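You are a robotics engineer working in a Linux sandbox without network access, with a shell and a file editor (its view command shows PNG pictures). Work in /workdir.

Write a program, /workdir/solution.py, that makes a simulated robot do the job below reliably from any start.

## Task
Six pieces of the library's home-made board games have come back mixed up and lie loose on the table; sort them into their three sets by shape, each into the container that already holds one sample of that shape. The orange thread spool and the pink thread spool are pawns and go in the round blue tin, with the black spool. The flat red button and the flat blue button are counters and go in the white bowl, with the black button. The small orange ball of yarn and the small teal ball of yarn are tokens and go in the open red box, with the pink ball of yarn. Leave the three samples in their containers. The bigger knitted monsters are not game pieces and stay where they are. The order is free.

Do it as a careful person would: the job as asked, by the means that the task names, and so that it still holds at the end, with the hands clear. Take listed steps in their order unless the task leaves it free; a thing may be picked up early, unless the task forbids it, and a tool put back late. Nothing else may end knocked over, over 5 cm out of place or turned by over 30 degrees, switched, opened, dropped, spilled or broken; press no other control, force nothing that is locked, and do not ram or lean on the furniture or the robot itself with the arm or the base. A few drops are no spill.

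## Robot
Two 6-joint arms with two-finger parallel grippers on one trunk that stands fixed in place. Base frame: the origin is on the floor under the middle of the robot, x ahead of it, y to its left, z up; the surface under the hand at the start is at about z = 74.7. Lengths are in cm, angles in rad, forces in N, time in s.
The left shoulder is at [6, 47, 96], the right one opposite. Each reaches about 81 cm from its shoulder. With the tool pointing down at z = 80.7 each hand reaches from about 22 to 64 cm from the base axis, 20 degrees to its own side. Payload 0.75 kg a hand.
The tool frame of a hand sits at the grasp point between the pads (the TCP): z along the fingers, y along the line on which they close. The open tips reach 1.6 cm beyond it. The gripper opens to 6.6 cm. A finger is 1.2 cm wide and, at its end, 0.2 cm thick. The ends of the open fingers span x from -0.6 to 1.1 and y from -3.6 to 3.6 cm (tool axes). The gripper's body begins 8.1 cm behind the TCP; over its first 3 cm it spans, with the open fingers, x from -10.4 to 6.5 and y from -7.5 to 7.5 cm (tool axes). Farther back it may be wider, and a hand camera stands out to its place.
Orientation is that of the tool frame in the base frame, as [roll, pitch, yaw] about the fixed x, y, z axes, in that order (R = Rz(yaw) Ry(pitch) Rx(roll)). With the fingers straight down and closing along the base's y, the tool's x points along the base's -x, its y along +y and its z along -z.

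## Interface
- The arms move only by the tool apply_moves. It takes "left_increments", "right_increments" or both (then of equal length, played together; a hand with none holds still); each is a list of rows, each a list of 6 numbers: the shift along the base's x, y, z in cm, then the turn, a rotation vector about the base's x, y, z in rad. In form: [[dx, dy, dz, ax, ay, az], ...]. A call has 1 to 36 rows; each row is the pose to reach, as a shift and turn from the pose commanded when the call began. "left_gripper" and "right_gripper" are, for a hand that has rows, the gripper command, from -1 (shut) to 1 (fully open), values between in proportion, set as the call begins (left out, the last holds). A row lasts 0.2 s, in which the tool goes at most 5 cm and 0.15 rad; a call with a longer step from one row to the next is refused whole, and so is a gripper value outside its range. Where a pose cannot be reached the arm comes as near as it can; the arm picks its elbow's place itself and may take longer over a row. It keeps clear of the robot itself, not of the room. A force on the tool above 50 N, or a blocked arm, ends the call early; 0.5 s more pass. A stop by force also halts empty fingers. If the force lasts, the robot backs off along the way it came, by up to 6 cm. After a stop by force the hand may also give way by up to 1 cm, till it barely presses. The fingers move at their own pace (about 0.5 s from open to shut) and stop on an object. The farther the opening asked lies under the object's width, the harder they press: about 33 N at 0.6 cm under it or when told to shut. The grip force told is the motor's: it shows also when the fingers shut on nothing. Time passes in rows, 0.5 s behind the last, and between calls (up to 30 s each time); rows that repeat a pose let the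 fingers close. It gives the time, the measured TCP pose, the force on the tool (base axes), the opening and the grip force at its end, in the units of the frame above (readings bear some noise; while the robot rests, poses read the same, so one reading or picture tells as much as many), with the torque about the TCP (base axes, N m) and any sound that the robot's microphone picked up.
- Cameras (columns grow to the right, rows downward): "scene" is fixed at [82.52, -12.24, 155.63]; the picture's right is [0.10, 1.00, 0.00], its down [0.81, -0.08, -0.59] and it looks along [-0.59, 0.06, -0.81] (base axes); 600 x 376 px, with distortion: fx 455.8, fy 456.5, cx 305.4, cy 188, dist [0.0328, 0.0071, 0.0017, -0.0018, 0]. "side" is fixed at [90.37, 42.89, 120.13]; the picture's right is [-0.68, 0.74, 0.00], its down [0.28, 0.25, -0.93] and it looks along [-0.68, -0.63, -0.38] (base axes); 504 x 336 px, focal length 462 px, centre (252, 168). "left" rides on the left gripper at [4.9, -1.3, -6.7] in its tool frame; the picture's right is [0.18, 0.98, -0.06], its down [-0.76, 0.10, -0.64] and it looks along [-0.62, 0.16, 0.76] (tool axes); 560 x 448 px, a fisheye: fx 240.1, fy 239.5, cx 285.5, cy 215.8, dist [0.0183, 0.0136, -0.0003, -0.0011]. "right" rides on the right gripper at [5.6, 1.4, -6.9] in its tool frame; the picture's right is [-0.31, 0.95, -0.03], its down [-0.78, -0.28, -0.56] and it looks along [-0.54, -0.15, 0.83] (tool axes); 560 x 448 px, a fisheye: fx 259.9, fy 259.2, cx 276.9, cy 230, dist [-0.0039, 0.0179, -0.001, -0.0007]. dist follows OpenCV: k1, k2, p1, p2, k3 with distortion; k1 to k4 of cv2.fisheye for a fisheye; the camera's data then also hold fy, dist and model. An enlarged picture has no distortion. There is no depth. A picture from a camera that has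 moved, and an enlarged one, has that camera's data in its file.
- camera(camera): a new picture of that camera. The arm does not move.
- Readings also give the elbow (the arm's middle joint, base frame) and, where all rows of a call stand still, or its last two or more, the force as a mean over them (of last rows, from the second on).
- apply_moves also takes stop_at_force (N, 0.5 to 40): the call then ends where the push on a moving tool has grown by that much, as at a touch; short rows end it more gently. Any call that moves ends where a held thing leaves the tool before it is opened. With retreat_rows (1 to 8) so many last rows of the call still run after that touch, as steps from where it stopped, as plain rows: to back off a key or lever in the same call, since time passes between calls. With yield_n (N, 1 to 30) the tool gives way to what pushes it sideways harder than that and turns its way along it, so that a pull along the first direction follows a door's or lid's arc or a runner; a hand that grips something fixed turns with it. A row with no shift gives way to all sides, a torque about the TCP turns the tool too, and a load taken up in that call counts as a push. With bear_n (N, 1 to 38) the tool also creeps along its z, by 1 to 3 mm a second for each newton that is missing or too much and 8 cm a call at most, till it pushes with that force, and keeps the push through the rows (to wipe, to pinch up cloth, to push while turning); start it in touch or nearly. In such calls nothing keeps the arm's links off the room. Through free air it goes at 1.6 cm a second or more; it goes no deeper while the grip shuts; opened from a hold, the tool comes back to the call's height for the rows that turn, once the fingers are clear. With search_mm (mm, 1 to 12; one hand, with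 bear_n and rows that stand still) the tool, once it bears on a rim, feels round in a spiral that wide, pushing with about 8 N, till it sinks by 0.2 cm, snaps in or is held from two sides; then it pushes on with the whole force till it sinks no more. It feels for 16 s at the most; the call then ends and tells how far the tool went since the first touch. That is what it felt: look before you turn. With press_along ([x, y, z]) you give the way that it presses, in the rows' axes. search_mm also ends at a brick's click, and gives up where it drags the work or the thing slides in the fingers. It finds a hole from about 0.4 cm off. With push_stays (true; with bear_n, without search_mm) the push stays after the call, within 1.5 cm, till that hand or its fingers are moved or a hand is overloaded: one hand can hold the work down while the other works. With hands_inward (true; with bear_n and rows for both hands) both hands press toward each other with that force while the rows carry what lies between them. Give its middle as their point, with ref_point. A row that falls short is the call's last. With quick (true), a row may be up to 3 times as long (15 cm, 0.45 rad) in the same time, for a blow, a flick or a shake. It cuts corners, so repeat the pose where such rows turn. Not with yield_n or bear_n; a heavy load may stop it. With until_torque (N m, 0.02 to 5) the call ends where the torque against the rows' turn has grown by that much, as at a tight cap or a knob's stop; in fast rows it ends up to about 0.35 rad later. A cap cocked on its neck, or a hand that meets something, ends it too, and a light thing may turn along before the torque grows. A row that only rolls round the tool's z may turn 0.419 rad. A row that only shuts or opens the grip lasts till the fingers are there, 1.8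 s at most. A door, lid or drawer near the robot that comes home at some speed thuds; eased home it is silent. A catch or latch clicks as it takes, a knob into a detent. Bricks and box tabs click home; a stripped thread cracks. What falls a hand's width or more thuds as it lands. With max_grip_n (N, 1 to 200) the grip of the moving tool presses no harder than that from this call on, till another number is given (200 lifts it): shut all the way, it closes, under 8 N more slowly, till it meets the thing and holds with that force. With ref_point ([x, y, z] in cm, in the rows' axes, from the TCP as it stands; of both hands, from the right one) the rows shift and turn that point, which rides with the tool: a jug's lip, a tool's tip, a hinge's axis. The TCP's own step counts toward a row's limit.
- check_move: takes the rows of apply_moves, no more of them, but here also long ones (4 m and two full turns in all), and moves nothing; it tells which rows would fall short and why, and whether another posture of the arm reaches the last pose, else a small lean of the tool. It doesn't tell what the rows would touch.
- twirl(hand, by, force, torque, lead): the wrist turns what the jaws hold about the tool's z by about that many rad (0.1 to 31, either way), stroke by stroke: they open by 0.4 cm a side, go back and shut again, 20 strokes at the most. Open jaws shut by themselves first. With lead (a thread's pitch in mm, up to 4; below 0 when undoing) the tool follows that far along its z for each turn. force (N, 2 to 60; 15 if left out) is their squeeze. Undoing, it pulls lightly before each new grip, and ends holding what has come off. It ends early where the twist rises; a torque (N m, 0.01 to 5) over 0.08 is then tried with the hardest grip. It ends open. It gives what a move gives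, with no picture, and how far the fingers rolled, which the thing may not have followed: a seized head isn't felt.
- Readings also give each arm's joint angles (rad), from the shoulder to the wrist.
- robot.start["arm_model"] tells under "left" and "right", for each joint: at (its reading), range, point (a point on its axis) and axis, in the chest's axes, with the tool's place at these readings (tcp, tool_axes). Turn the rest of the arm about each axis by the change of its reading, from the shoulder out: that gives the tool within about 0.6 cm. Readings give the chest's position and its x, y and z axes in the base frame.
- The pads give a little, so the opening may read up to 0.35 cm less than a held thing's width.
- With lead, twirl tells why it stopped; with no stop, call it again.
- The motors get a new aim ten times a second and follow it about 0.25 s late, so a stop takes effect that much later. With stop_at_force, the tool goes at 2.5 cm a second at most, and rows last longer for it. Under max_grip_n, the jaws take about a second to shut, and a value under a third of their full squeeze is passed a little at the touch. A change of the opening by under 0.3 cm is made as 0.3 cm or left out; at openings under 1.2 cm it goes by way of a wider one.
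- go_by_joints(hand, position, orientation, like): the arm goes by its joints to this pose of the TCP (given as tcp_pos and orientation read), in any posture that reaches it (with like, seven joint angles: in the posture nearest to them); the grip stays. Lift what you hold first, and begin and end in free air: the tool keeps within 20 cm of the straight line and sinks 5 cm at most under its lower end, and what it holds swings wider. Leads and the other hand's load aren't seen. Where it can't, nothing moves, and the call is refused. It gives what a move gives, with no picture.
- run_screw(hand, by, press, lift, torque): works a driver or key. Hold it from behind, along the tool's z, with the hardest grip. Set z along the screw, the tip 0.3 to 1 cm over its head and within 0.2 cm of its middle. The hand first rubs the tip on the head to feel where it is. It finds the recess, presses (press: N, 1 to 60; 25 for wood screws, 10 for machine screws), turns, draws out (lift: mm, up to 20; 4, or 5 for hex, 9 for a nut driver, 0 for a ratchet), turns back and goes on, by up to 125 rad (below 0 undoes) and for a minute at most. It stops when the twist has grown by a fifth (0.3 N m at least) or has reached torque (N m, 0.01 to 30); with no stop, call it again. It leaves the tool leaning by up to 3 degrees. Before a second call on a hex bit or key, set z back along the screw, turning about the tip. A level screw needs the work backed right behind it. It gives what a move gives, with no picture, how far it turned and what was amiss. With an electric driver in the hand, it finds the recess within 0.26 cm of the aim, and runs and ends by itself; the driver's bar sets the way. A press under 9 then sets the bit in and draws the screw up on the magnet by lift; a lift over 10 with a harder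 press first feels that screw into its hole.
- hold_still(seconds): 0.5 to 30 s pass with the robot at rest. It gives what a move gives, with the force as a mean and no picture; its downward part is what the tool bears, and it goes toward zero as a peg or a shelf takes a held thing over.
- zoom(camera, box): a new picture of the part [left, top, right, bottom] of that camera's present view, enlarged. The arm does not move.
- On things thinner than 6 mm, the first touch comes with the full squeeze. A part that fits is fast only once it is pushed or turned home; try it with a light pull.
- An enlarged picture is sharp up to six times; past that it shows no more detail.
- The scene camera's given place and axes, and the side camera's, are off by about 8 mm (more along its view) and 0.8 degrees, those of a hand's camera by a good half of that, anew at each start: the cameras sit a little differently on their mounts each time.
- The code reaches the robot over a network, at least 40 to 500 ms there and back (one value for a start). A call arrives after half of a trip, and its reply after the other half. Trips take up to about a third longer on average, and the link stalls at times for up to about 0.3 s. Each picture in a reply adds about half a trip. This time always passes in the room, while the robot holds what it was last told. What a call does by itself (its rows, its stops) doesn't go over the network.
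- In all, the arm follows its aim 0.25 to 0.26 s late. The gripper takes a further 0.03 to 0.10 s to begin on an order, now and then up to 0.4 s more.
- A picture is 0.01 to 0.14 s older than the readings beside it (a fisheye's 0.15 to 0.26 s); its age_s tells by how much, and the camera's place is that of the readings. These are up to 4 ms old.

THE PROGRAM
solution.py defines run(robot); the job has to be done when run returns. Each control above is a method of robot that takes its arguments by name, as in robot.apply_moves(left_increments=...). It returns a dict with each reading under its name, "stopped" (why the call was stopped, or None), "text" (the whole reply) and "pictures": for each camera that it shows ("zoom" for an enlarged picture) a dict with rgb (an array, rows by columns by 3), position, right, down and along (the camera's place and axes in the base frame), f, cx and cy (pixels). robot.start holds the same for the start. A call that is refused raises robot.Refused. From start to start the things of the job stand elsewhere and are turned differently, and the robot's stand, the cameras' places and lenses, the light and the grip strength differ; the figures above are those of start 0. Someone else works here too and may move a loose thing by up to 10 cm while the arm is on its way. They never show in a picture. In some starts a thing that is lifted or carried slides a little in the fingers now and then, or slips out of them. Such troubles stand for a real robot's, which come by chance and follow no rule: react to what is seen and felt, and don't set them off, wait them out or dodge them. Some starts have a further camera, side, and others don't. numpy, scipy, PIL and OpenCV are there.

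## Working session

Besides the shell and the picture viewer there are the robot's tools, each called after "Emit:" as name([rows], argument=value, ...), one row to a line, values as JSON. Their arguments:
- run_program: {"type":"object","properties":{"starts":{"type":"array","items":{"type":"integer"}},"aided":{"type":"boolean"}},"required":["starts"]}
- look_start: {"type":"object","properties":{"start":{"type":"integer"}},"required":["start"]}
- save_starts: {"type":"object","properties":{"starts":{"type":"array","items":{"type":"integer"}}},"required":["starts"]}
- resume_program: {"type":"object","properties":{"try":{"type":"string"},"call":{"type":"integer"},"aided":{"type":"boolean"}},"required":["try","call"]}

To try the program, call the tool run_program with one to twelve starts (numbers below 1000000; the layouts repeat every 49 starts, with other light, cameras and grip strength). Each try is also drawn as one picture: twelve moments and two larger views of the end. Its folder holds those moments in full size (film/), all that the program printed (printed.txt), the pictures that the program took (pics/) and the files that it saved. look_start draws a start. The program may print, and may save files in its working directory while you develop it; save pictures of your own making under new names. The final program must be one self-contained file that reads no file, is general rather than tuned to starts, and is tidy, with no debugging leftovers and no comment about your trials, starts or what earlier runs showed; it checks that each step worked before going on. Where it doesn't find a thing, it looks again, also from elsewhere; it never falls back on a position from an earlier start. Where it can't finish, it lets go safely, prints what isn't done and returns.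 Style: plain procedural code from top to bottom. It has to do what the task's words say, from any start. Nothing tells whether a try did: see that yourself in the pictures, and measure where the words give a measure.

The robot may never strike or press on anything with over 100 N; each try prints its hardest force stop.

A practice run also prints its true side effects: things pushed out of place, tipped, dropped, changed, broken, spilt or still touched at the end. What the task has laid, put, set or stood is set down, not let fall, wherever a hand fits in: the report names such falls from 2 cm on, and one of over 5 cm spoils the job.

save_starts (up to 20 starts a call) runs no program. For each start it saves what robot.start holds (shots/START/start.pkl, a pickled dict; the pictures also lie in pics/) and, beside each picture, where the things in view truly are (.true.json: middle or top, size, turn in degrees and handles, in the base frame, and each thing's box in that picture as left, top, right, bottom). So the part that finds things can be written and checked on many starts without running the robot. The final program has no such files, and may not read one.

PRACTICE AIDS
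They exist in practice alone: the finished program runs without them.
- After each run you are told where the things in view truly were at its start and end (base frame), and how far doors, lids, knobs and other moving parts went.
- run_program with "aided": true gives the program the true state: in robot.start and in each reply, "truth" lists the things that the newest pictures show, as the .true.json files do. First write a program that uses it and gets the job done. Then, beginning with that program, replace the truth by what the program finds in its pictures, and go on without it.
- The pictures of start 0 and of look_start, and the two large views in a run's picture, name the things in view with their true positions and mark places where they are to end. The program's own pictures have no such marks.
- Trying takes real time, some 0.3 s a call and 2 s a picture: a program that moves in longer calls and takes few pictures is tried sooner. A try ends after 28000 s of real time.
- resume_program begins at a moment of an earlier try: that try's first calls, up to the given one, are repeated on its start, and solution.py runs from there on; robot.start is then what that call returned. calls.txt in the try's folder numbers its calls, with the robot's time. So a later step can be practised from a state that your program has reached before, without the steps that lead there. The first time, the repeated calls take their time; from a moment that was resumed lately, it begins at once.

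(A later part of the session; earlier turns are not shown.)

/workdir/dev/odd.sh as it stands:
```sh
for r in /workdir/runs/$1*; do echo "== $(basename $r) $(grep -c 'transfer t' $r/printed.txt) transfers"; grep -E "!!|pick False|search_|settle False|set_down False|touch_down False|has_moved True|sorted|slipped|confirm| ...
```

Emit:
run_program(starts=[301,599,756,1003], aided=true)

```text
start 301: the program ran to its end; ended at 605 s after 361 calls; force stops 0; side effects: none; picture: runs/018_start301/film.png
truly, at the start (base frame, cm): thread spool middle [38.4, 12.7, 76.0], turned -161.0 degrees; biscuit tin middle [54.5, 11.8, 77.3], turned -91.0 degrees; thread spool middle [37.2, -8.9, 76.0], turned 60.0 degrees; button middle [40.1, -15.0, 74.2], turned 34.0 degrees; bead bowl middle [56.1, -6.3, 76.2], turned -91.0 degrees; button middle [39.5, 1.3, 74.2], turned 52.0 degrees; yarn oddment middle [45.9, -8.7, 75.5]; gift box middle [53.7, -23.2, 78.9], turned -91.0 degrees; yarn oddment middle [45.0, -0.9, 75.5]; yarn oddment middle [53.7, -23.2, 75.7]; thread spool middle [54.5, 11.8, 76.3], turned -91.0 degrees; button middle [56.1, -6.3, 75.0], turned -91.0 degrees; three-eyed monster topper middle [68.8, -29.4, 76.1], turned -71.0 degrees; eyeless monster topper middle [66.1, -40.4, 75.6], turned -69.0 degrees
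truly, at the end (base frame, cm): thread spool middle [38.2, 11.0, 75.3], turned 172.0 degrees; biscuit tin middle [54.5, 11.8, 77.3], turned -91.0 degrees; thread spool middle [57.3, 10.4, 75.6], turned 150.0 degrees; button middle [56.5, -6.2, 75.3], turned 58.0 degrees; bead bowl middle [56.1, -6.3, 76.2], turned -91.0 degrees; button middle [56.0, -6.4, 75.7], turned 45.0 degrees; yarn oddment middle [57.5, -23.3, 75.7]; gift box middle [53.7, -23.2, 78.9], turned -91.0 degrees; yarn oddment middle [53.6, -19.5, 75.7]; counter reset button middle [66.1, 45.9, 90.4], slid to -0.0 (shut 0.0, open 0.4); knitted eye middle [59.7, -58.8, 75.4], turned -89.0 degrees; knitted eye middle [59.8, -63.1, 75.4], turned -39.0 degrees; yarn oddment middle [53.7, -23.2, 75.7]; knitted eye middle [63.5, -58.8, 75.4], turned 61.0 degrees; knitted square middle [65.2, -49.9, 74.3], its own corners [[61.4, -44.5, 74.5], [61.9, -54.6, 74.3], [68.8, -55.2, 74.3], [68.3, -45.2, 74.3]], 100% lying open; needle ring middle [73.9, 47.8, 89.2], turned to 0.0 degrees (shut 0.0, open 360.0)
truly, parts that move: counter reset button slides from 0 (shut) to 4 (open) mm: -0 at the start, -0 to -0 on the way, -0 at the end; needle ring turns from 0 (shut) to 360 (open) degrees: 0 at the start, 0 to 0 on the way, 0 at the end; knitting mill crank turns from 0 (shut) to 360 (open) degrees: 0 at the start, 0 to 0 on the way, 0 at the end; row counter button slides from 0 (shut) to 4 (open) mm: -0 at the start, -0 to -0 on the way, -0 at the end

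start 599: the program ran to its end; ended at 85 s after 52 calls; force stops 0; side effects: none; picture: runs/018_start599/film.png
truly, at the start (base frame, cm): thread spool middle [57.4, -42.9, 77.9], turned 110.0 degrees; biscuit tin middle [62.1, -56.5, 79.3], turned -134.0 degrees; thread spool middle [40.1, -54.9, 77.9], turned -6.0 degrees; button middle [25.1, -71.8, 76.0], turned 38.0 degrees; bead bowl middle [51.1, -70.9, 78.0], turned -134.0 degrees; button middle [50.0, -45.0, 76.0], turned -55.0 degrees; yarn oddment middle [31.6, -72.9, 77.3]; gift box middle [38.0, -81.9, 80.3], turned -134.0 degrees; yarn oddment middle [37.0, -60.1, 77.3]
truly, at the end (base frame, cm): thread spool middle [58.2, -43.6, 77.3], turned 65.0 degrees; biscuit tin middle [62.1, -56.6, 79.3], turned -133.0 degrees; thread spool middle [41.0, -53.5, 77.3], turned -37.0 degrees; button middle [25.1, -71.8, 76.0], turned 38.0 degrees; bead bowl middle [51.1, -70.9, 78.0], turned -134.0 degrees; button middle [50.0, -45.0, 76.0], turned -55.0 degrees; yarn oddment middle [31.6, -72.9, 77.3]; gift box middle [38.0, -81.9, 80.3], turned -134.0 degrees; yarn oddment middle [37.0, -60.1, 77.3]; thread spool middle [62.1, -56.6, 78.3], turned -133.0 degrees; button middle [51.1, -70.9, 76.7], turned -134.0 degrees
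truly, parts that move: row counter button slides from 0 (shut) to 4 (open) mm: -0 at the start, -0 to -0 on the way, -0 at the end; knitting mill crank turns from 0 (shut) to 360 (open) degrees: 0 at the start, 0 to 0 on the way, 0 at the end; needle ring turns from 0 (shut) to 360 (open) degrees: 0 at the start, 0 to 0 on the way, 0 at the end

start 756: the program ran to its end; ended at 712 s after 403 calls; force stops 0; side effects: none; picture: runs/018_start756/film.png
truly, at the start (base frame, cm): thread spool middle [34.4, -4.0, 77.7], turned -122.0 degrees; biscuit tin middle [50.0, 11.4, 78.5], turned -93.0 degrees; thread spool middle [36.8, -16.9, 77.7], turned 31.0 degrees; button middle [32.3, -18.5, 75.5], turned 14.0 degrees; bead bowl middle [51.1, -6.7, 77.6], turned -93.0 degrees; button middle [38.1, 10.8, 75.5], turned 131.0 degrees; yarn oddment middle [42.1, -8.2, 76.8]; gift box middle [48.2, -23.5, 79.9], turned -93.0 degrees; yarn oddment middle [40.9, -0.4, 76.8]; thread spool middle [50.0, 11.4, 78.0], turned -93.0 degrees; button middle [51.1, -6.7, 76.3], turned -93.0 degrees; yarn oddment middle [48.2, -23.5, 77.0]; three-eyed monster topper middle [59.9, -26.5, 77.4], turned -42.0 degrees
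truly, at the end (base frame, cm): thread spool middle [53.5, 8.0, 78.0], turned -105.0 degrees; biscuit tin middle [50.0, 11.4, 78.5], turned -93.0 degrees; thread spool middle [39.2, -17.7, 76.8], turned 81.0 degrees; button middle [51.1, -6.8, 76.7], turned -119.0 degrees; bead bowl middle [51.1, -6.7, 77.6], turned -93.0 degrees; button middle [51.2, -6.5, 77.0], turned 81.0 degrees; yarn oddment middle [52.1, -23.6, 77.0]; gift box middle [48.2, -23.5, 79.9], turned -93.0 degrees; yarn oddment middle [48.2, -19.4, 77.1]; knitted square middle [58.9, -50.6, 75.7], its own corners [[55.2, -45.1, 75.8], [55.4, -55.1, 75.6], [62.3, -56.0, 75.6], [62.1, -46.0, 75.7]], 100% lying open; knitted eye middle [56.8, -60.2, 76.7], turned -93.0 degrees; yarn oddment middle [48.2, -23.5, 77.0]; needle ring middle [70.4, 46.9, 90.5], turned to 0.0 degrees (shut 0.0, open 360.0); knitted eye middle [56.6, -64.5, 76.7], turned -43.0 degrees; eyeless monster topper middle [61.9, -39.5, 76.9], turned -145.0 degrees; knitting mill crank middle [69.8, 35.5, 92.2], turned to 0.0 degrees (shut 0.0, open 360.0)
truly, parts that move: needle ring turns from 0 (shut) to 360 (open) degrees: 0 at the start, 0 to 0 on the way, 0 at the end; knitting mill crank turns from 0 (shut) to 360 (open) degrees: 0 at the start, 0 to 0 on the way, 0 at the end; row counter button slides from 0 (shut) to 4 (open) mm: -0 at the start, -0 to -0 on the way, -0 at the end; counter reset button slides from 0 (shut) to 4 (open) mm: -0 at the start, -0 to -0 on the way, -0 at the end

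start 1003: the program ran to its end; ended at 541 s after 312 calls; force stops 0; side effects: none; picture: runs/018_start1003/film.png
truly, at the start (base frame, cm): thread spool middle [39.0, 22.8, 76.7], turned 123.0 degrees; biscuit tin middle [52.8, 14.5, 77.7], turned -94.0 degrees; thread spool middle [37.9, -9.0, 76.7], turned 101.0 degrees; button middle [38.4, -27.3, 74.7], turned 173.0 degrees; bead bowl middle [53.4, -3.6, 76.6], turned -94.0 degrees; button middle [38.6, -4.7, 74.7], turned -4.0 degrees; yarn oddment middle [35.6, 0.7, 75.9]; gift box middle [50.2, -20.4, 79.0], turned -94.0 degrees; yarn oddment middle [43.5, 4.1, 75.9]; thread spool middle [52.8, 14.5, 77.0], turned -94.0 degrees; button middle [53.4, -3.6, 75.4], turned -94.0 degrees; yarn oddment middle [50.2, -20.4, 76.1]; row counter button middle [64.5, 19.0, 76.9], slid to -0.0 (shut 0.0, open 0.4); row counter middle [65.3, 19.6, 75.6], turned -55.0 degrees
truly, at the end (base frame, cm): thread spool middle [56.7, 12.2, 77.2], turned -161.0 degrees; biscuit tin middle [52.8, 14.5, 77.7], turned -94.0 degrees; thread spool middle [50.0, 12.0, 76.1], turned 45.0 degrees; button middle [52.9, -4.0, 75.8], turned -174.0 degrees; bead bowl middle [53.4, -3.6, 76.6], turned -94.0 degrees; button middle [53.5, -3.7, 76.1], turned -12.0 degrees; yarn oddment middle [54.0, -20.8, 76.1]; gift box middle [50.2, -20.4, 79.0], turned -94.0 degrees; yarn oddment middle [50.0, -17.0, 76.2]; knitted eye middle [51.5, -62.0, 75.8], turned -58.0 degrees; knitted eye middle [54.8, -60.0, 75.9], turned 92.0 degrees; eyeless monster topper middle [59.7, -38.0, 76.0], turned -91.0 degrees; knitted eye middle [53.6, -65.4, 75.9], turned -8.0 degrees; knitted square middle [60.3, -47.7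, 74.8], its own corners [[56.7, -42.1, 74.9], [56.7, -52.2, 74.7], [63.6, -53.2, 74.7], [63.6, -43.2, 74.8]], 100% lying open; knitted eye middle [56.9, -63.4, 75.9], turned 142.0 degrees; eye tray middle [55.3, -64.4, 75.1], turned -58.0 degrees
truly, parts that move: row counter button slides from 0 (shut) to 4 (open) mm: -0 at the start, -0 to -0 on the way, -0 at the end; knitting mill crank turns from 0 (shut) to 360 (open) degrees: 0 at the start, 0 to 0 on the way, 0 at the end; needle ring turns from 0 (shut) to 360 (open) degrees: 0 at the start, 0 to 0 on the way, 0 at the end; counter reset button slides from 0 (shut) to 4 (open) mm: -0 at the start, -0 to -0 on the way, -0 at the end
```

```bash
cd /workdir && sh dev/odd.sh 018; grep -h "; " runs/018*/printed.txt | tr ';' '\n' | grep spool
```

```text
== 018_start1003 6 transfers
#165 search_piece pink spool [50.03 11.48 75.76]
  #216 search_piece False
The pink spool was set down, but no picture confirms where it lies.
All six pieces are sorted.
== 018_start301 5 transfers
#118 search_piece orange spool [53.39 -5.72 73.95]
  #171 search_piece False
#306 search_piece orange spool [53.39 -5.72 73.95]
  #359 search_piece False
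Not sorted: orange spool.
== 018_start599 0 transfers
Traceback (most recent call last):
KeyError: 'left'
== 018_start756 18 transfers
  #47 has_moved True orange spool [34.83 -6.81 77.51] 0.91 None
  #47 pick False width 5.29 at [34.95 -3.3  85.46]
  #222 pick False width 5.31 at [ 39.53 -17.5   75.74]
  #231 pick False width 5.31 at [ 39.4  -17.54  75.72]
  #242 pick False width 5.31 at [ 39.67 -16.37  75.57]
  #325 pick False width 5.31 at [ 39.81 -16.28  75.63]
  #334 pick False width 5.31 at [ 39.54 -16.39  75.69]
  #343 pick False width 5.31 at [ 39.52 -16.37  75.76]
  #353 pick False width 5.31 at [ 39.82 -16.31  75.52]
  #363 pick False width 5.31 at [ 39.75 -16.15  75.57]
  #373 pick False width 5.29 at [ 39.7  -16.1   75.59]
  #382 pick False width 5.29 at [ 39.75 -16.62  75.72]
  #391 pick False width 5.29 at [ 38.86 -16.95  75.51]
#397 search_piece pink spool [ 38.88 -16.91  76.35]
  #401 search_piece True
  #401 pick False width 6.60 at [ 38.68 -19.03  91.98]
Not sorted: pink spool.
 orange spool[39.04 22.59 76.32] 1.00
 pink spool[37.8  -9.11 76.22] 0.93
 orange spool[38.73 21.1  75.46] LYING 1.57 0.94
 pink spool[39.34 -8.83 75.46] LYING 0.00 0.98
 pink spool[36.85 -8.78 75.95] 0.99
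 orange spool[38.17 13.   75.95] 0.99
 pink spool[39.07 -8.45 75.38] LYING 0.17 0.92
 pink spool[ 40.54 -55.53  77.9 ] 0.96
 orange spool[ 57.86 -43.78  77.97] 0.98
   orange spool[34.58 -3.84 77.56] 0.96
 pink spool[ 36.98 -16.83  77.36] 0.99
   orange spool[35.05 -7.1  77.35] 0.98
 pink spool[ 39.34 -17.68  76.35] LYING 2.97 0.98
```

```bash
cd /workdir && ls && wc -l parts/* && cat dev/build.sh && cat parts/a_head.py parts/b_cam.py
```

```text
dev
parts
pics
runs
shots
solution.py
start0
  115 parts/a_head.py
  103 parts/b_cam.py
  233 parts/c_find.py
  288 parts/d_arm.py
  233 parts/e_look.py
  114 parts/f_plan.py
  175 parts/g_act.py
 1261 total
cd /workdir; cat parts/*.py > dev/sol.py; cat dev/sol.py dev/suffix.py | sed "s/^_TRICK = ''/_TRICK = '$2'/" > dev/soldev.py
if [ "$1" = clean ]; then cp dev/sol.py solution.py; elif [ "$1" = dev ]; then cp dev/soldev.py solution.py; fi
"""Sort six loose game pieces by shape into the containers that hold their samples.

The hand cameras survey the table, which also calibrates the arms. Each piece is then
picked under visual control and set down in its container. A piece that no one arm can
both fetch and deliver is first set down where both arms reach. Units: cm, rad, N.
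"""
import cv2
import numpy as np
from scipy import ndimage
from scipy.optimize import least_squares
from scipy.spatial.transform import Rotation

PIECES = ("orange spool", "pink spool", "orange ball", "teal ball", "red button", "blue button")
HOME = {"spool": "tin", "ball": "box", "button": "bowl"}
SAMPLE = {"tin": "black spool", "box": "pink ball", "bowl": "black button"}
RADIUS = {"spool": 1.45, "ball": 1.58, "button": 1.08}
HEIGHT = {"spool": 4.3, "ball": 2.9, "button": 0.35}
THREAD_RADIUS = 1.22
# Containers: range of the half width, and height over half width.
CONTAINERS = {"box": (5.8, 7.0, 1.48), "tin": (7.0, 8.8, 0.865), "bowl": (4.8, 5.6, 0.815)}
FLOOR = {"box": 0.2, "tin": 0.3, "bowl": 0.75}
# How much higher than it has to the hand must hover to see a container's far rim past its load.
RIM_VIEW = {"box": 5.0, "tin": 1.0, "bowl": 0.0}
TABLE_GUESS = 75.0
# Hue range (degrees) and saturation range, in a picture balanced to TABLE_TINT.
COLOURS = {"red": (-20, 13, 0.47, 1), "pink": (-70, 5, 0.1, 0.5), "orange": (13, 45, 0.55, 1),
           "pale orange": (13, 45, 0.47, 1), "teal": (145, 202, 0.35, 1), "blue": (204, 248, 0.28, 1)}
# Upright spools: the colour of the thread from above, and the saturation range of the flange.
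SPOOL_LOOKS = {"pink spool": ("pink", 0, 0.26), "orange spool": ("pale orange", 0.15, 0.65),
               "black spool": ("black", 0.15, 0.65)}
TABLE_TINT = np.array([1.12, 1.0, 0.88])

# The hand frame has the tool's axes, and its origin midway between the fingertips.
TIP = np.array([0.35, 0.0, 1.6])
OPEN = 6.6
# Sections of a finger: z, least and greatest x, inner and outer y beyond half the opening.
FINGER = np.array([[0.0, -0.5, 0.5, 0.0, 0.3], [-4.1, -2.05, 1.3, 0.45, 2.35], [-4.9, -2.35, 1.5, 0.5, 2.6],
                   [-6.4, -2.95, 2.6, 0.6, 2.8], [-7.6, -2.3, 1.9, 0.7, 2.8], [-8.8, -2.3, 1.9, 0.7, 2.8]])
UP = np.array([0.0, 0.0, 1.0])

LEANS = (0.0, 0.12, 0.24, 0.36, 0.48)
GRASP_LEAN = {"spool": 0.48, "ball": 0.48, "button": 0.24}
LEAN_COST = {"spool": 0.3, "ball": 0.5, "button": 1.5}
LEAN_CHANGE = {"spool": 0.0, "ball": 0.5, "button": 0.5}
GRIP_DEPTH = {"spool": 0.7, "ball": 0.75, "button": 0.1}
GRIP_FORCE = {"spool": 25, "ball": 7, "button": 25}
ROOMY = 3.0
JOINT_DRAG = 6.0
ARM_STIFFNESS = 20.0
MAX_SWING = 2.3
MAX_ATTEMPTS = 6
ROUNDS = 2


# ---------------------------------------------------------------- geometry

def unit(vector):
    return vector / (np.linalg.norm(vector) + 1e-9)


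def heading(angle):
    """Horizontal unit vector(s) at the given angle(s)."""
    return np.stack([np.cos(angle), np.sin(angle), np.zeros_like(angle)], -1)


def circle(count):
    return heading(np.arange(count) * 2 * np.pi / count)


def turn(rotvec):
    return Rotation.from_rotvec(rotvec).as_matrix()


def flat_distance(a, b):
    return np.linalg.norm((np.asarray(a) - b)[..., :2], axis=-1)


def grid(centre, half, step):
    """Square of points around centre, at its height; axis 0 runs along x, axis 1 along y."""
    ticks = np.arange(-round(half / step), round(half / step) + 1) * step
    x, y = np.meshgrid(ticks, ticks, indexing="ij")
    return centre + np.stack([x, y, np.zeros_like(x)], -1)


def colour_of(name):
    return name.split()[0]


def shape_of(name):
    return name.split()[1]


def lying(piece):
    """Whether a piece is a spool on its side; "axis" is then the heading of its axis."""
    return piece["axis"] is not None


def standing(piece):
    return shape_of(piece["name"]) == "spool" and not lying(piece)


def orientation(yaw, lean):
    """Hand with level jaws, its camera away from the heading yaw and its tips leaning toward it."""
    return turn([0, 0, yaw]) @ turn([0, -lean, 0]) @ np.diag([-1.0, 1.0, -1.0])


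def finger_points(width, side):
    """Points on the surface of one finger, in the hand frame."""
    points = []
    for z in np.linspace(0, FINGER[-1, 0], 12):
        low, high, inner, outer = (np.interp(-z, -FINGER[:, 0], column) for column in FINGER.T[1:])
        points += [[x, side * (width / 2 + y), z] for x in (low, 0, high) for y in (inner, outer)]
    return np.array(points)


# ---------------------------------------------------------------- pictures

def project(view, points):
    """Pixels at which base frame points appear."""
    x, y, z = np.moveaxis((points - view["pos"]) @ view["axes"].T, -1, 0)
    k = view["dist"]
    if view["fisheye"]:
        off_axis = np.hypot(x, y) + 1e-9
        angle = np.minimum(np.arctan2(off_axis, z), 1.7)
        scale = angle * np.polyval([k[3], k[2], k[1], k[0], 1], angle ** 2) / off_axis
        u, v = x * scale, y * scale
    else:
        x, y = np.clip([x, y] / np.maximum(z, 0.01), -1.5, 1.5)
        r2 = x * x + y * y
        scale = np.polyval([k[4], k[1], k[0], 1], r2)
        u = x * scale + 2 * k[2] * x * y + k[3] * (r2 + 2 * x * x)
        v = y * scale + 2 * k[3] * x * y + k[2] * (r2 + 2 * y * y)
    return np.stack([u, v], -1) * view["focal"] + view["centre"]


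def on_plane(view, pixel, height):
    """Point at the given height that a pixel shows, or None for a ray that hardly descends."""
    (fx, fy), (cx, cy) = view["focal"], view["centre"]
    matrix = np.array([[fx, 0, cx], [0, fy, cy], [0, 0, 1]])
    undistort = cv2.fisheye.undistortPoints if view["fisheye"] else cv2.undistortPoints
    x, y = undistort(np.array([[pixel]], float), matrix, view["dist"])[0, 0]
    ray = unit(np.array([x, y, 1]) @ view["axes"])
    return view["pos"] + ray * (height - view["pos"][2]) / ray[2] if ray[2] < -0.33 else None


def sample(image, pixels):
    """Values of an image at a 2-D array of pixels; zero outside it."""
    return cv2.remap(np.asarray(image, np.float32), pixels.astype(np.float32), None, cv2.INTER_LINEAR)


def colour_masks(rgb):
    """Hue, saturation and value of a picture, balanced on the table top, and a mask for each colour."""
    pixels = rgb.reshape(-1, 3)[::5]
    value = pixels.max(1)
    plain = (value < 0.98) & (pixels.min(1) > 0.55 * value) & (pixels[:, 0] > pixels[:, 2])
    plain &= value > 0.7 * np.percentile(value, 85)
    tint = np.median(pixels[plain], 0) if plain.sum() > 200 else TABLE_TINT
    gain = np.clip(TABLE_TINT * tint.mean() / tint, 0.88, 1.12).astype(np.float32)
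    hue, saturation, value = cv2.split(cv2.cvtColor(rgb * gain, cv2.COLOR_RGB2HSV))
    hue = (hue + 90) % 360 - 90
    masks = {colour: (hue > low) & (hue <= high) & (saturation > pale) & (saturation <= strong) & (value > 0.07)
             for colour, (low, high, pale, strong) in COLOURS.items()}
    return {**masks, "grey": (saturation < 0.13) | ((hue > 180) & (hue < 260) & (saturation < 0.4)),
            "black": value < 0.25, "hue": hue, "saturation": saturation, "value": value}


def make_view(picture):
    """A picture with its camera and its colour masks; "clear" tells where it shows the room."""
    rgb = cv2.GaussianBlur(picture["rgb"].astype(np.float32) / 255, (0, 0), 0.7)
    return {**colour_masks(rgb), "rgb": rgb, "clear": np.pad(np.ones(np.subtract(rgb.shape[:2], 4), bool), 2),
            "pos": np.array(picture["position"], float),
            "axes": np.array([picture["right"], picture["down"], picture["along"]], float),
            "focal": np.array([picture["f"], picture.get("fy", picture["f"])]),
            "centre": np.array([picture["cx"], picture["cy"]]) - 0.5,
            "dist": np.array(picture.get("dist", np.zeros(5)), float),
            "fisheye": picture.get("model") == "fisheye"}


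def fit_mount(views, mount):
    """Shift a hand camera's place in the hand frame till the fingertips' outline fits its pictures."""
    brightness = np.log(np.max([view["rgb"].max(2) for view in views], 0) + 0.15)
    lens = {**views[0], **mount}
    cube = np.mgrid[-12:13, -12:13, -12:13].reshape(3, -1).T
    shift = np.zeros(3)
    for spacing, blur in ((0.13, 2.0), (0.025, 0.8)):
        image = cv2.GaussianBlur(brightness, (0, 0), blur)
        shifts = shift + cube * spacing
        contrast = 0
        for side in (-1, 1):
            tip, root = np.array([[[x, side * (lens["width"] / 2 + y), z]
                                   for x, y in ((high, outer), (high, inner), (low, inner))]
                                  for z, low, high, inner, outer in FINGER[:2]])
            halfway = (tip + root) / 2
            for a, b in ((tip[1], tip[2]), (tip[0], halfway[0]), (tip[2], halfway[2])):
                first, last, middle = project(lens, np.array([a, b, halfway.mean(0)]))
                normal = unit((last - first)[::-1] * [1, -1])
                normal *= 1.5 * np.sign(normal @ (first - middle))
                pixels = project(lens, np.linspace(a, b, 10)[1:-1] - shifts[:, None])
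                contrast += np.tanh(sample(image, pixels + normal) - sample(image, pixels - normal)).sum(1)
        shift = shifts[np.argmax(contrast)]
    return {"pos": mount["pos"] + shift, "axes": mount["axes"]}


def covered(view, points):
    """Mask of the pixels within the outline of some points."""
    outline = cv2.convexHull(project(view, points).astype(np.int32))
    return cv2.fillConvexPoly(np.zeros(view["clear"].shape, np.uint8), outline, 1) > 0


def past_the_hand(view, mount, load):
    """Mask of where a hand's camera sees past the fingers and their load."""
    y, x = np.indices(view["clear"].shape)
    clear = np.hypot(x - view["centre"][0], y - view["centre"][1]) < 0.475 * x.shape[1]
    for part in [finger_points(view["width"], side) for side in (-1, 1)] + ([] if load is None else [load]):
        clear &= ~covered({**view, **mount}, part)
    return ndimage.binary_erosion(clear, iterations=2)
```

```bash
cd /workdir && cat parts/c_find.py
```

```text
# ---------------------------------------------------------------- finding things

def coverage(view, mask, inner, outer):
    """For rows of points, how well the mask fills the inner ones and spares the outer ones."""
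    shares = []
    for points in (inner, outer):
        pixels = project(view, points)
        clear = sample(view["clear"], pixels)
        shares.append((sample(mask, pixels) * clear).sum(1) / np.maximum(clear.sum(1), 0.6 * clear.shape[1]))
    return shares[0] - shares[1]


def slide_pattern(view, mask, inner, outer, seed):
    """Slide inner and outer points about a seed; returns the place of the best coverage, and its score."""
    places = grid(seed, 0.9, 0.9 / 8).reshape(-1, 1, 3)
    scores = coverage(view, mask, places + inner.reshape(-1, 3), places + outer.reshape(-1, 3))
    weights = np.maximum(scores - scores.max() + 0.08, 0)
    return weights @ places[:, 0] / weights.sum(), scores.max()


def fit_round(view, mask, shape, seed):
    """Fit the silhouette of a button or a ball near seed."""
    edge = circle(24) * (RADIUS[shape] + 0.03)
    if shape == "ball":
        sight = unit(seed - view["pos"])
        across = unit(np.cross(sight, UP))
        edge = RADIUS[shape] * circle(24) @ [across, 0.95 * np.cross(sight, across), sight]
    inner, outer = np.vstack([edge * 0.88, edge * 0.72, edge[::2] * 0.45]), np.vstack([edge * 1.14, edge * 1.3])
    place, score = slide_pattern(view, mask, inner, outer, seed)
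    return {"pos": place, "mark": place, "axis": None, "score": score}


def fit_lying(view, mask, seed):
    """Fit the thread of a spool on its side near seed. Unlike yarn, it is evenly bright along its axis."""
    sight, fits = unit(seed - view["pos"]), []
    for axis in np.arange(18) * np.pi / 18:
        along = heading(axis)
        across = unit(np.cross(sight, along))
        toward = np.cross(across, along)
        arc = THREAD_RADIUS * heading(np.linspace(-0.95, 0.95, 5)) @ [toward, across, along]
        line = np.outer(np.linspace(-1.25, 1.25, 7), along)
        inner = arc[:, None] + line
        outer = np.vstack([arc + 1.95 * along, arc - 1.95 * along, line + 1.55 * across, line - 1.55 * across])
        place, score = slide_pattern(view, mask, inner, outer, seed + along * (sight @ along) / (sight @ toward))
        value = sample(view["value"], project(view, place + inner))
        uneven = np.mean(value.std(1) / (value.mean(1) + 0.05))
        fits.append({"pos": place, "mark": place, "axis": axis, "score": score - 2 * uneven})
    return max(fits, key=lambda fit: fit["score"])


def blob_seeds(view, mask, height, radius):
    """Places, at the given height, of blobs of roughly the given radius."""
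    _, _, stats, centres = cv2.connectedComponentsWithStats(mask.astype(np.uint8))
    seeds = []
    for area, pixel in zip(stats[1:, cv2.CC_STAT_AREA], centres[1:]):
        place = on_plane(view, pixel, height) if area > 15 else None
        if place is not None:
            expected = np.pi * (radius * view["focal"][0] / np.linalg.norm(place - view["pos"])) ** 2
            if 0.2 < area / expected < 3:
                seeds.append(place)
    return seeds


def find_blobs(view, name, floor):
    """Sightings of a button, a ball or a lying spool that rests at the given height."""
    colour, shape = name.split()
    glint = 7 if shape == "spool" else 3
    mask = cv2.morphologyEx(view[colour].astype(np.float32), cv2.MORPH_CLOSE, np.ones((glint, glint)))
    if shape == "button":
        mask = ndimage.binary_fill_holes(mask).astype(np.float32)
    mask = cv2.morphologyEx(mask, cv2.MORPH_OPEN, np.ones((3, 3)))
    middle = RADIUS[shape] if shape == "spool" else HEIGHT[shape] / 2
    return [{"name": name, **(fit_lying(view, mask, seed) if shape == "spool" else fit_round(view, mask, shape, seed))}
            for seed in blob_seeds(view, mask, floor + middle, RADIUS[shape])]


def dark_dots(view, centre, half, dot, ring):
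    """Round dark spots in the plane of centre that stand out from the ring about them."""
    step = dot / 3
    points = grid(centre, half, step)
    pixels = project(view, points)
    value = cv2.GaussianBlur(sample(view["value"], pixels), (0, 0), 1.3)
    size = int(ring / step) + 1
    kernel = cv2.circle(np.zeros((2 * size + 1, 2 * size + 1), np.uint8), (size, size), size, 1)
    darkest, lightest = cv2.erode(value, kernel), cv2.dilate(value, kernel)
    clear = cv2.erode(sample(view["clear"], pixels), kernel) > 0.5
    smooth = cv2.GaussianBlur(value, (0, 0), 1.8)
    lowest = smooth == cv2.erode(smooth, np.ones((7, 7)))
    faintest = np.interp(np.linalg.norm(points - view["pos"], axis=-1), (15, 35), (0.8, 0.92))
    distinct = value < darkest * np.minimum(faintest, 1.6 * darkest / (lightest + 1e-6) - 0.15)
    return points[clear & lowest & distinct & (darkest > 0.12)]


def find_standing_spools(view, floor, centre, half):
    """Sightings of upright spools: the hole in the top, with coloured thread under it."""
    found = []
    heights = HEIGHT["spool"] + np.linspace(-0.6, 0.8, 15)
    for hole in dark_dots(view, np.append(centre[:2], floor + HEIGHT["spool"]), half, 0.35, 0.75):
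        ray = (hole - view["pos"]) / (view["pos"][2] - hole[2])
        slope = np.hypot(*ray[:2])
        hidden = 0.55 + 0.3 / max(slope, 0.01)
        flange = np.sort(sample(view["saturation"], project(view, hole - 0.3 * UP + 0.8 * circle(12)[None]))[0])
        if not 0.13 < slope < 2.2 or flange[-2] - flange[1] > 0.36:
            continue
        facing = np.arctan2(-ray[1], -ray[0])
        side = THREAD_RADIUS * heading(facing + np.linspace(-0.9, 0.9, 7))
        beside = (RADIUS["spool"] + 0.4) * heading(facing + np.array([-1.5, 1.5]))
        inner, outer, tops = [], [], []
        for height in heights:
            top = view["pos"] + ray * (view["pos"][2] - floor - height)
            depths = np.linspace(hidden, height - 0.55, 6)[:, None, None] * UP
            foot = (side - np.array([height - 0.1, height + 0.2])[:, None, None] * UP).reshape(-1, 3)
            inner.append(top + (side - depths).reshape(-1, 3))
            outer.append(top + np.concatenate([(beside - depths).reshape(-1, 3), foot]))
            tops.append(top)
        for name, (colour, pale, strong) in SPOOL_LOOKS.items():
            if pale <= np.median(flange) < strong:
                scores = coverage(view, view[colour], np.array(inner), np.array(outer))
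                best = np.argmax(scores - 0.1 * (heights - HEIGHT["spool"]) ** 2)
                found.append({"name": name, "pos": tops[best] - UP * heights[best] / 2,
                              "mark": hole, "axis": None, "score": scores[best]})
    return found


def alike(seen, other, reach):
    """Whether two sightings are of the same colour and within reach of each other."""
    return colour_of(seen["name"]) == colour_of(other["name"]) and flat_distance(seen["pos"], other["pos"]) < reach


def beyond_doubt(seen):
    """Whether a sighting fits better than a partly hidden monster of the same colour would."""
    return seen["score"] > (0.78 if standing(seen) else 0.87 if lying(seen) else 0.9)


def is_where_expected(seen, known):
    piece = known.get(seen["name"])
    return bool(piece) and flat_distance(seen["pos"], piece["pos"]) < 1.8 and lying(seen) == lying(piece)


def find_pieces(view, floor, centre, half, known):
    """All plausible sightings of pieces within half of centre, likeliest first; known holds their last places.

    Less evidence will do where a spool is known to be, as its thread may be hidden or in the shade."""
    candidates = find_standing_spools(view, floor, centre, half)
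    candidates += [seen for name in PIECES for seen in find_blobs(view, name, floor)
                   if flat_distance(seen["pos"], centre) < 1.2 * half
                   and seen["score"] > (0.3 if lying(seen) else 0.55)]
    candidates = [seen for seen in candidates
                  if seen["score"] > (0.45 if standing(seen) else 0.55) or is_where_expected(seen, known)]
    candidates.sort(key=lambda seen: -seen["score"] - 0.2 * standing(seen) - 0.05 * lying(seen)
                    - 2 * is_where_expected(seen, known))
    found, taken = [], []
    for seen in candidates:
        pixel = project(view, seen["pos"])
        apart = 1.2 * view["focal"][0] / np.linalg.norm(seen["pos"] - view["pos"])
        if is_where_expected(seen, known) or all(np.linalg.norm(other - pixel) > apart for other in taken):
            found.append(seen)
            taken.extend(project(view, seen["pos"] + np.outer([-1.5, 0, 1.5], UP) * standing(seen)))
    return found


def rim(kind, size, yaw):
    """Points of a container's rim from its middle, and their outward directions as angles."""
    angles = (np.arange(160) + 0.5) * 2 * np.pi / 160
    if kind != "box":
        return size * heading(angles), angles
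    normals = np.round(angles / (np.pi / 2)) * np.pi / 2
    return size * heading(angles + yaw) / np.cos(angles - normals)[:, None], normals + yaw


def allow_for_light(view, container):
    """Correct the colour masks inside a container: the bowl's glare pales red, and the box tints all red."""
    kind = container["kind"]
    opening = container["pos"] + UP * container["height"] + rim(kind, container["size"] - 0.4, container["yaw"])[0]
    inside = covered(view, opening) & view["clear"]
    if kind == "bowl":
        view["red"] |= view["pink"] & inside
    elif kind == "box" and inside.sum() > 500:
        hue = view["hue"][inside] - np.median(view["hue"][inside])
        view["orange"][inside] = (hue > 7) & (hue < 55) & (view["saturation"][inside] > 0.6)
        view["teal"][inside] = (hue > 60) & (hue < 230)
        view["pink"][inside] = view["red"][inside] = False


def edge_field(views, points, step):
    """Edges that the views show in a horizontal plane, as strength and doubled direction."""
    field, seen = 0j, 0
    for view in views:
        pixels = project(view, points)
        steep = flat_distance(points, view["pos"]) < 1.8 * (view["pos"][2] - points[0, 0, 2])
        clear = cv2.erode(sample(view["clear"], pixels), np.ones((3, 3))) * steep
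        along_x, along_y = np.gradient(np.log(sample(view["rgb"], pixels) + 0.1), step, axis=(0, 1))
        edges = ((along_x + 1j * along_y) ** 2).sum(2)
        field = field + clear * edges / (np.abs(edges) + 0.15)
        seen = seen + clear
    return field, seen


def find_container(views, kind, table, centre, half, step, sizes=None, yaws=None):
    """Best fit of a container's rim, with the right colour inside it, within half of centre."""
    low, high, ratio = CONTAINERS[kind]
    if sizes is None:
        sizes = np.arange(low, high + 0.01, step * 0.7)
    if yaws is None:
        yaws = np.arange(0, np.pi / 2, step / 5) if kind == "box" else [0.0]
    margin = int(1.45 * high / step) + 2
    inside = (slice(margin, -margin),) * 2
    best = {"score": -1}
    for size in sizes:
        points = grid(np.append(centre[:2], table + size * ratio), half + margin * step, step)
        field, seen = edge_field(views, points, step)
        tinted, shown = 0, 1e-3
        for view in views:
            pixels = project(view, points)
            clear = sample(view["clear"], pixels)
            tinted = tinted + sample(view["red" if kind == "box" else "grey"], pixels) * clear
            shown = shown + clear
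        window = (int(1.4 * size / step) | 1,) * 2
        colour = (cv2.blur(tinted, window) / cv2.blur(shown, window))[inside]
        layers = [cv2.GaussianBlur(layer.astype(np.float32), (0, 0), 0.8) for layer in (field.real, field.imag, seen)]
        for yaw in yaws:
            offsets, normals = rim(kind, size, yaw)
            bins = (np.arange(-margin, margin + 2) - 0.5) * step
            sums = [cv2.filter2D(layer, -1, np.histogram2d(*offsets.T[:2], bins, weights=weights)[0])[inside]
                    for layer, weights in zip(layers, (np.cos(2 * normals), np.sin(2 * normals), None))]
            scores = (sums[0] + sums[1]) / (sums[2] + 0.25 * len(normals)) * np.clip(0.2 + 1.3 * colour, 0, 1)
            cell = np.unravel_index(np.argmax(scores), scores.shape)
            if scores[cell] > best["score"]:
                best = {"kind": kind, "pos": np.append(points[inside][cell][:2], table), "size": size,
                        "height": size * ratio, "yaw": yaw, "score": scores[cell]}
    return best
```

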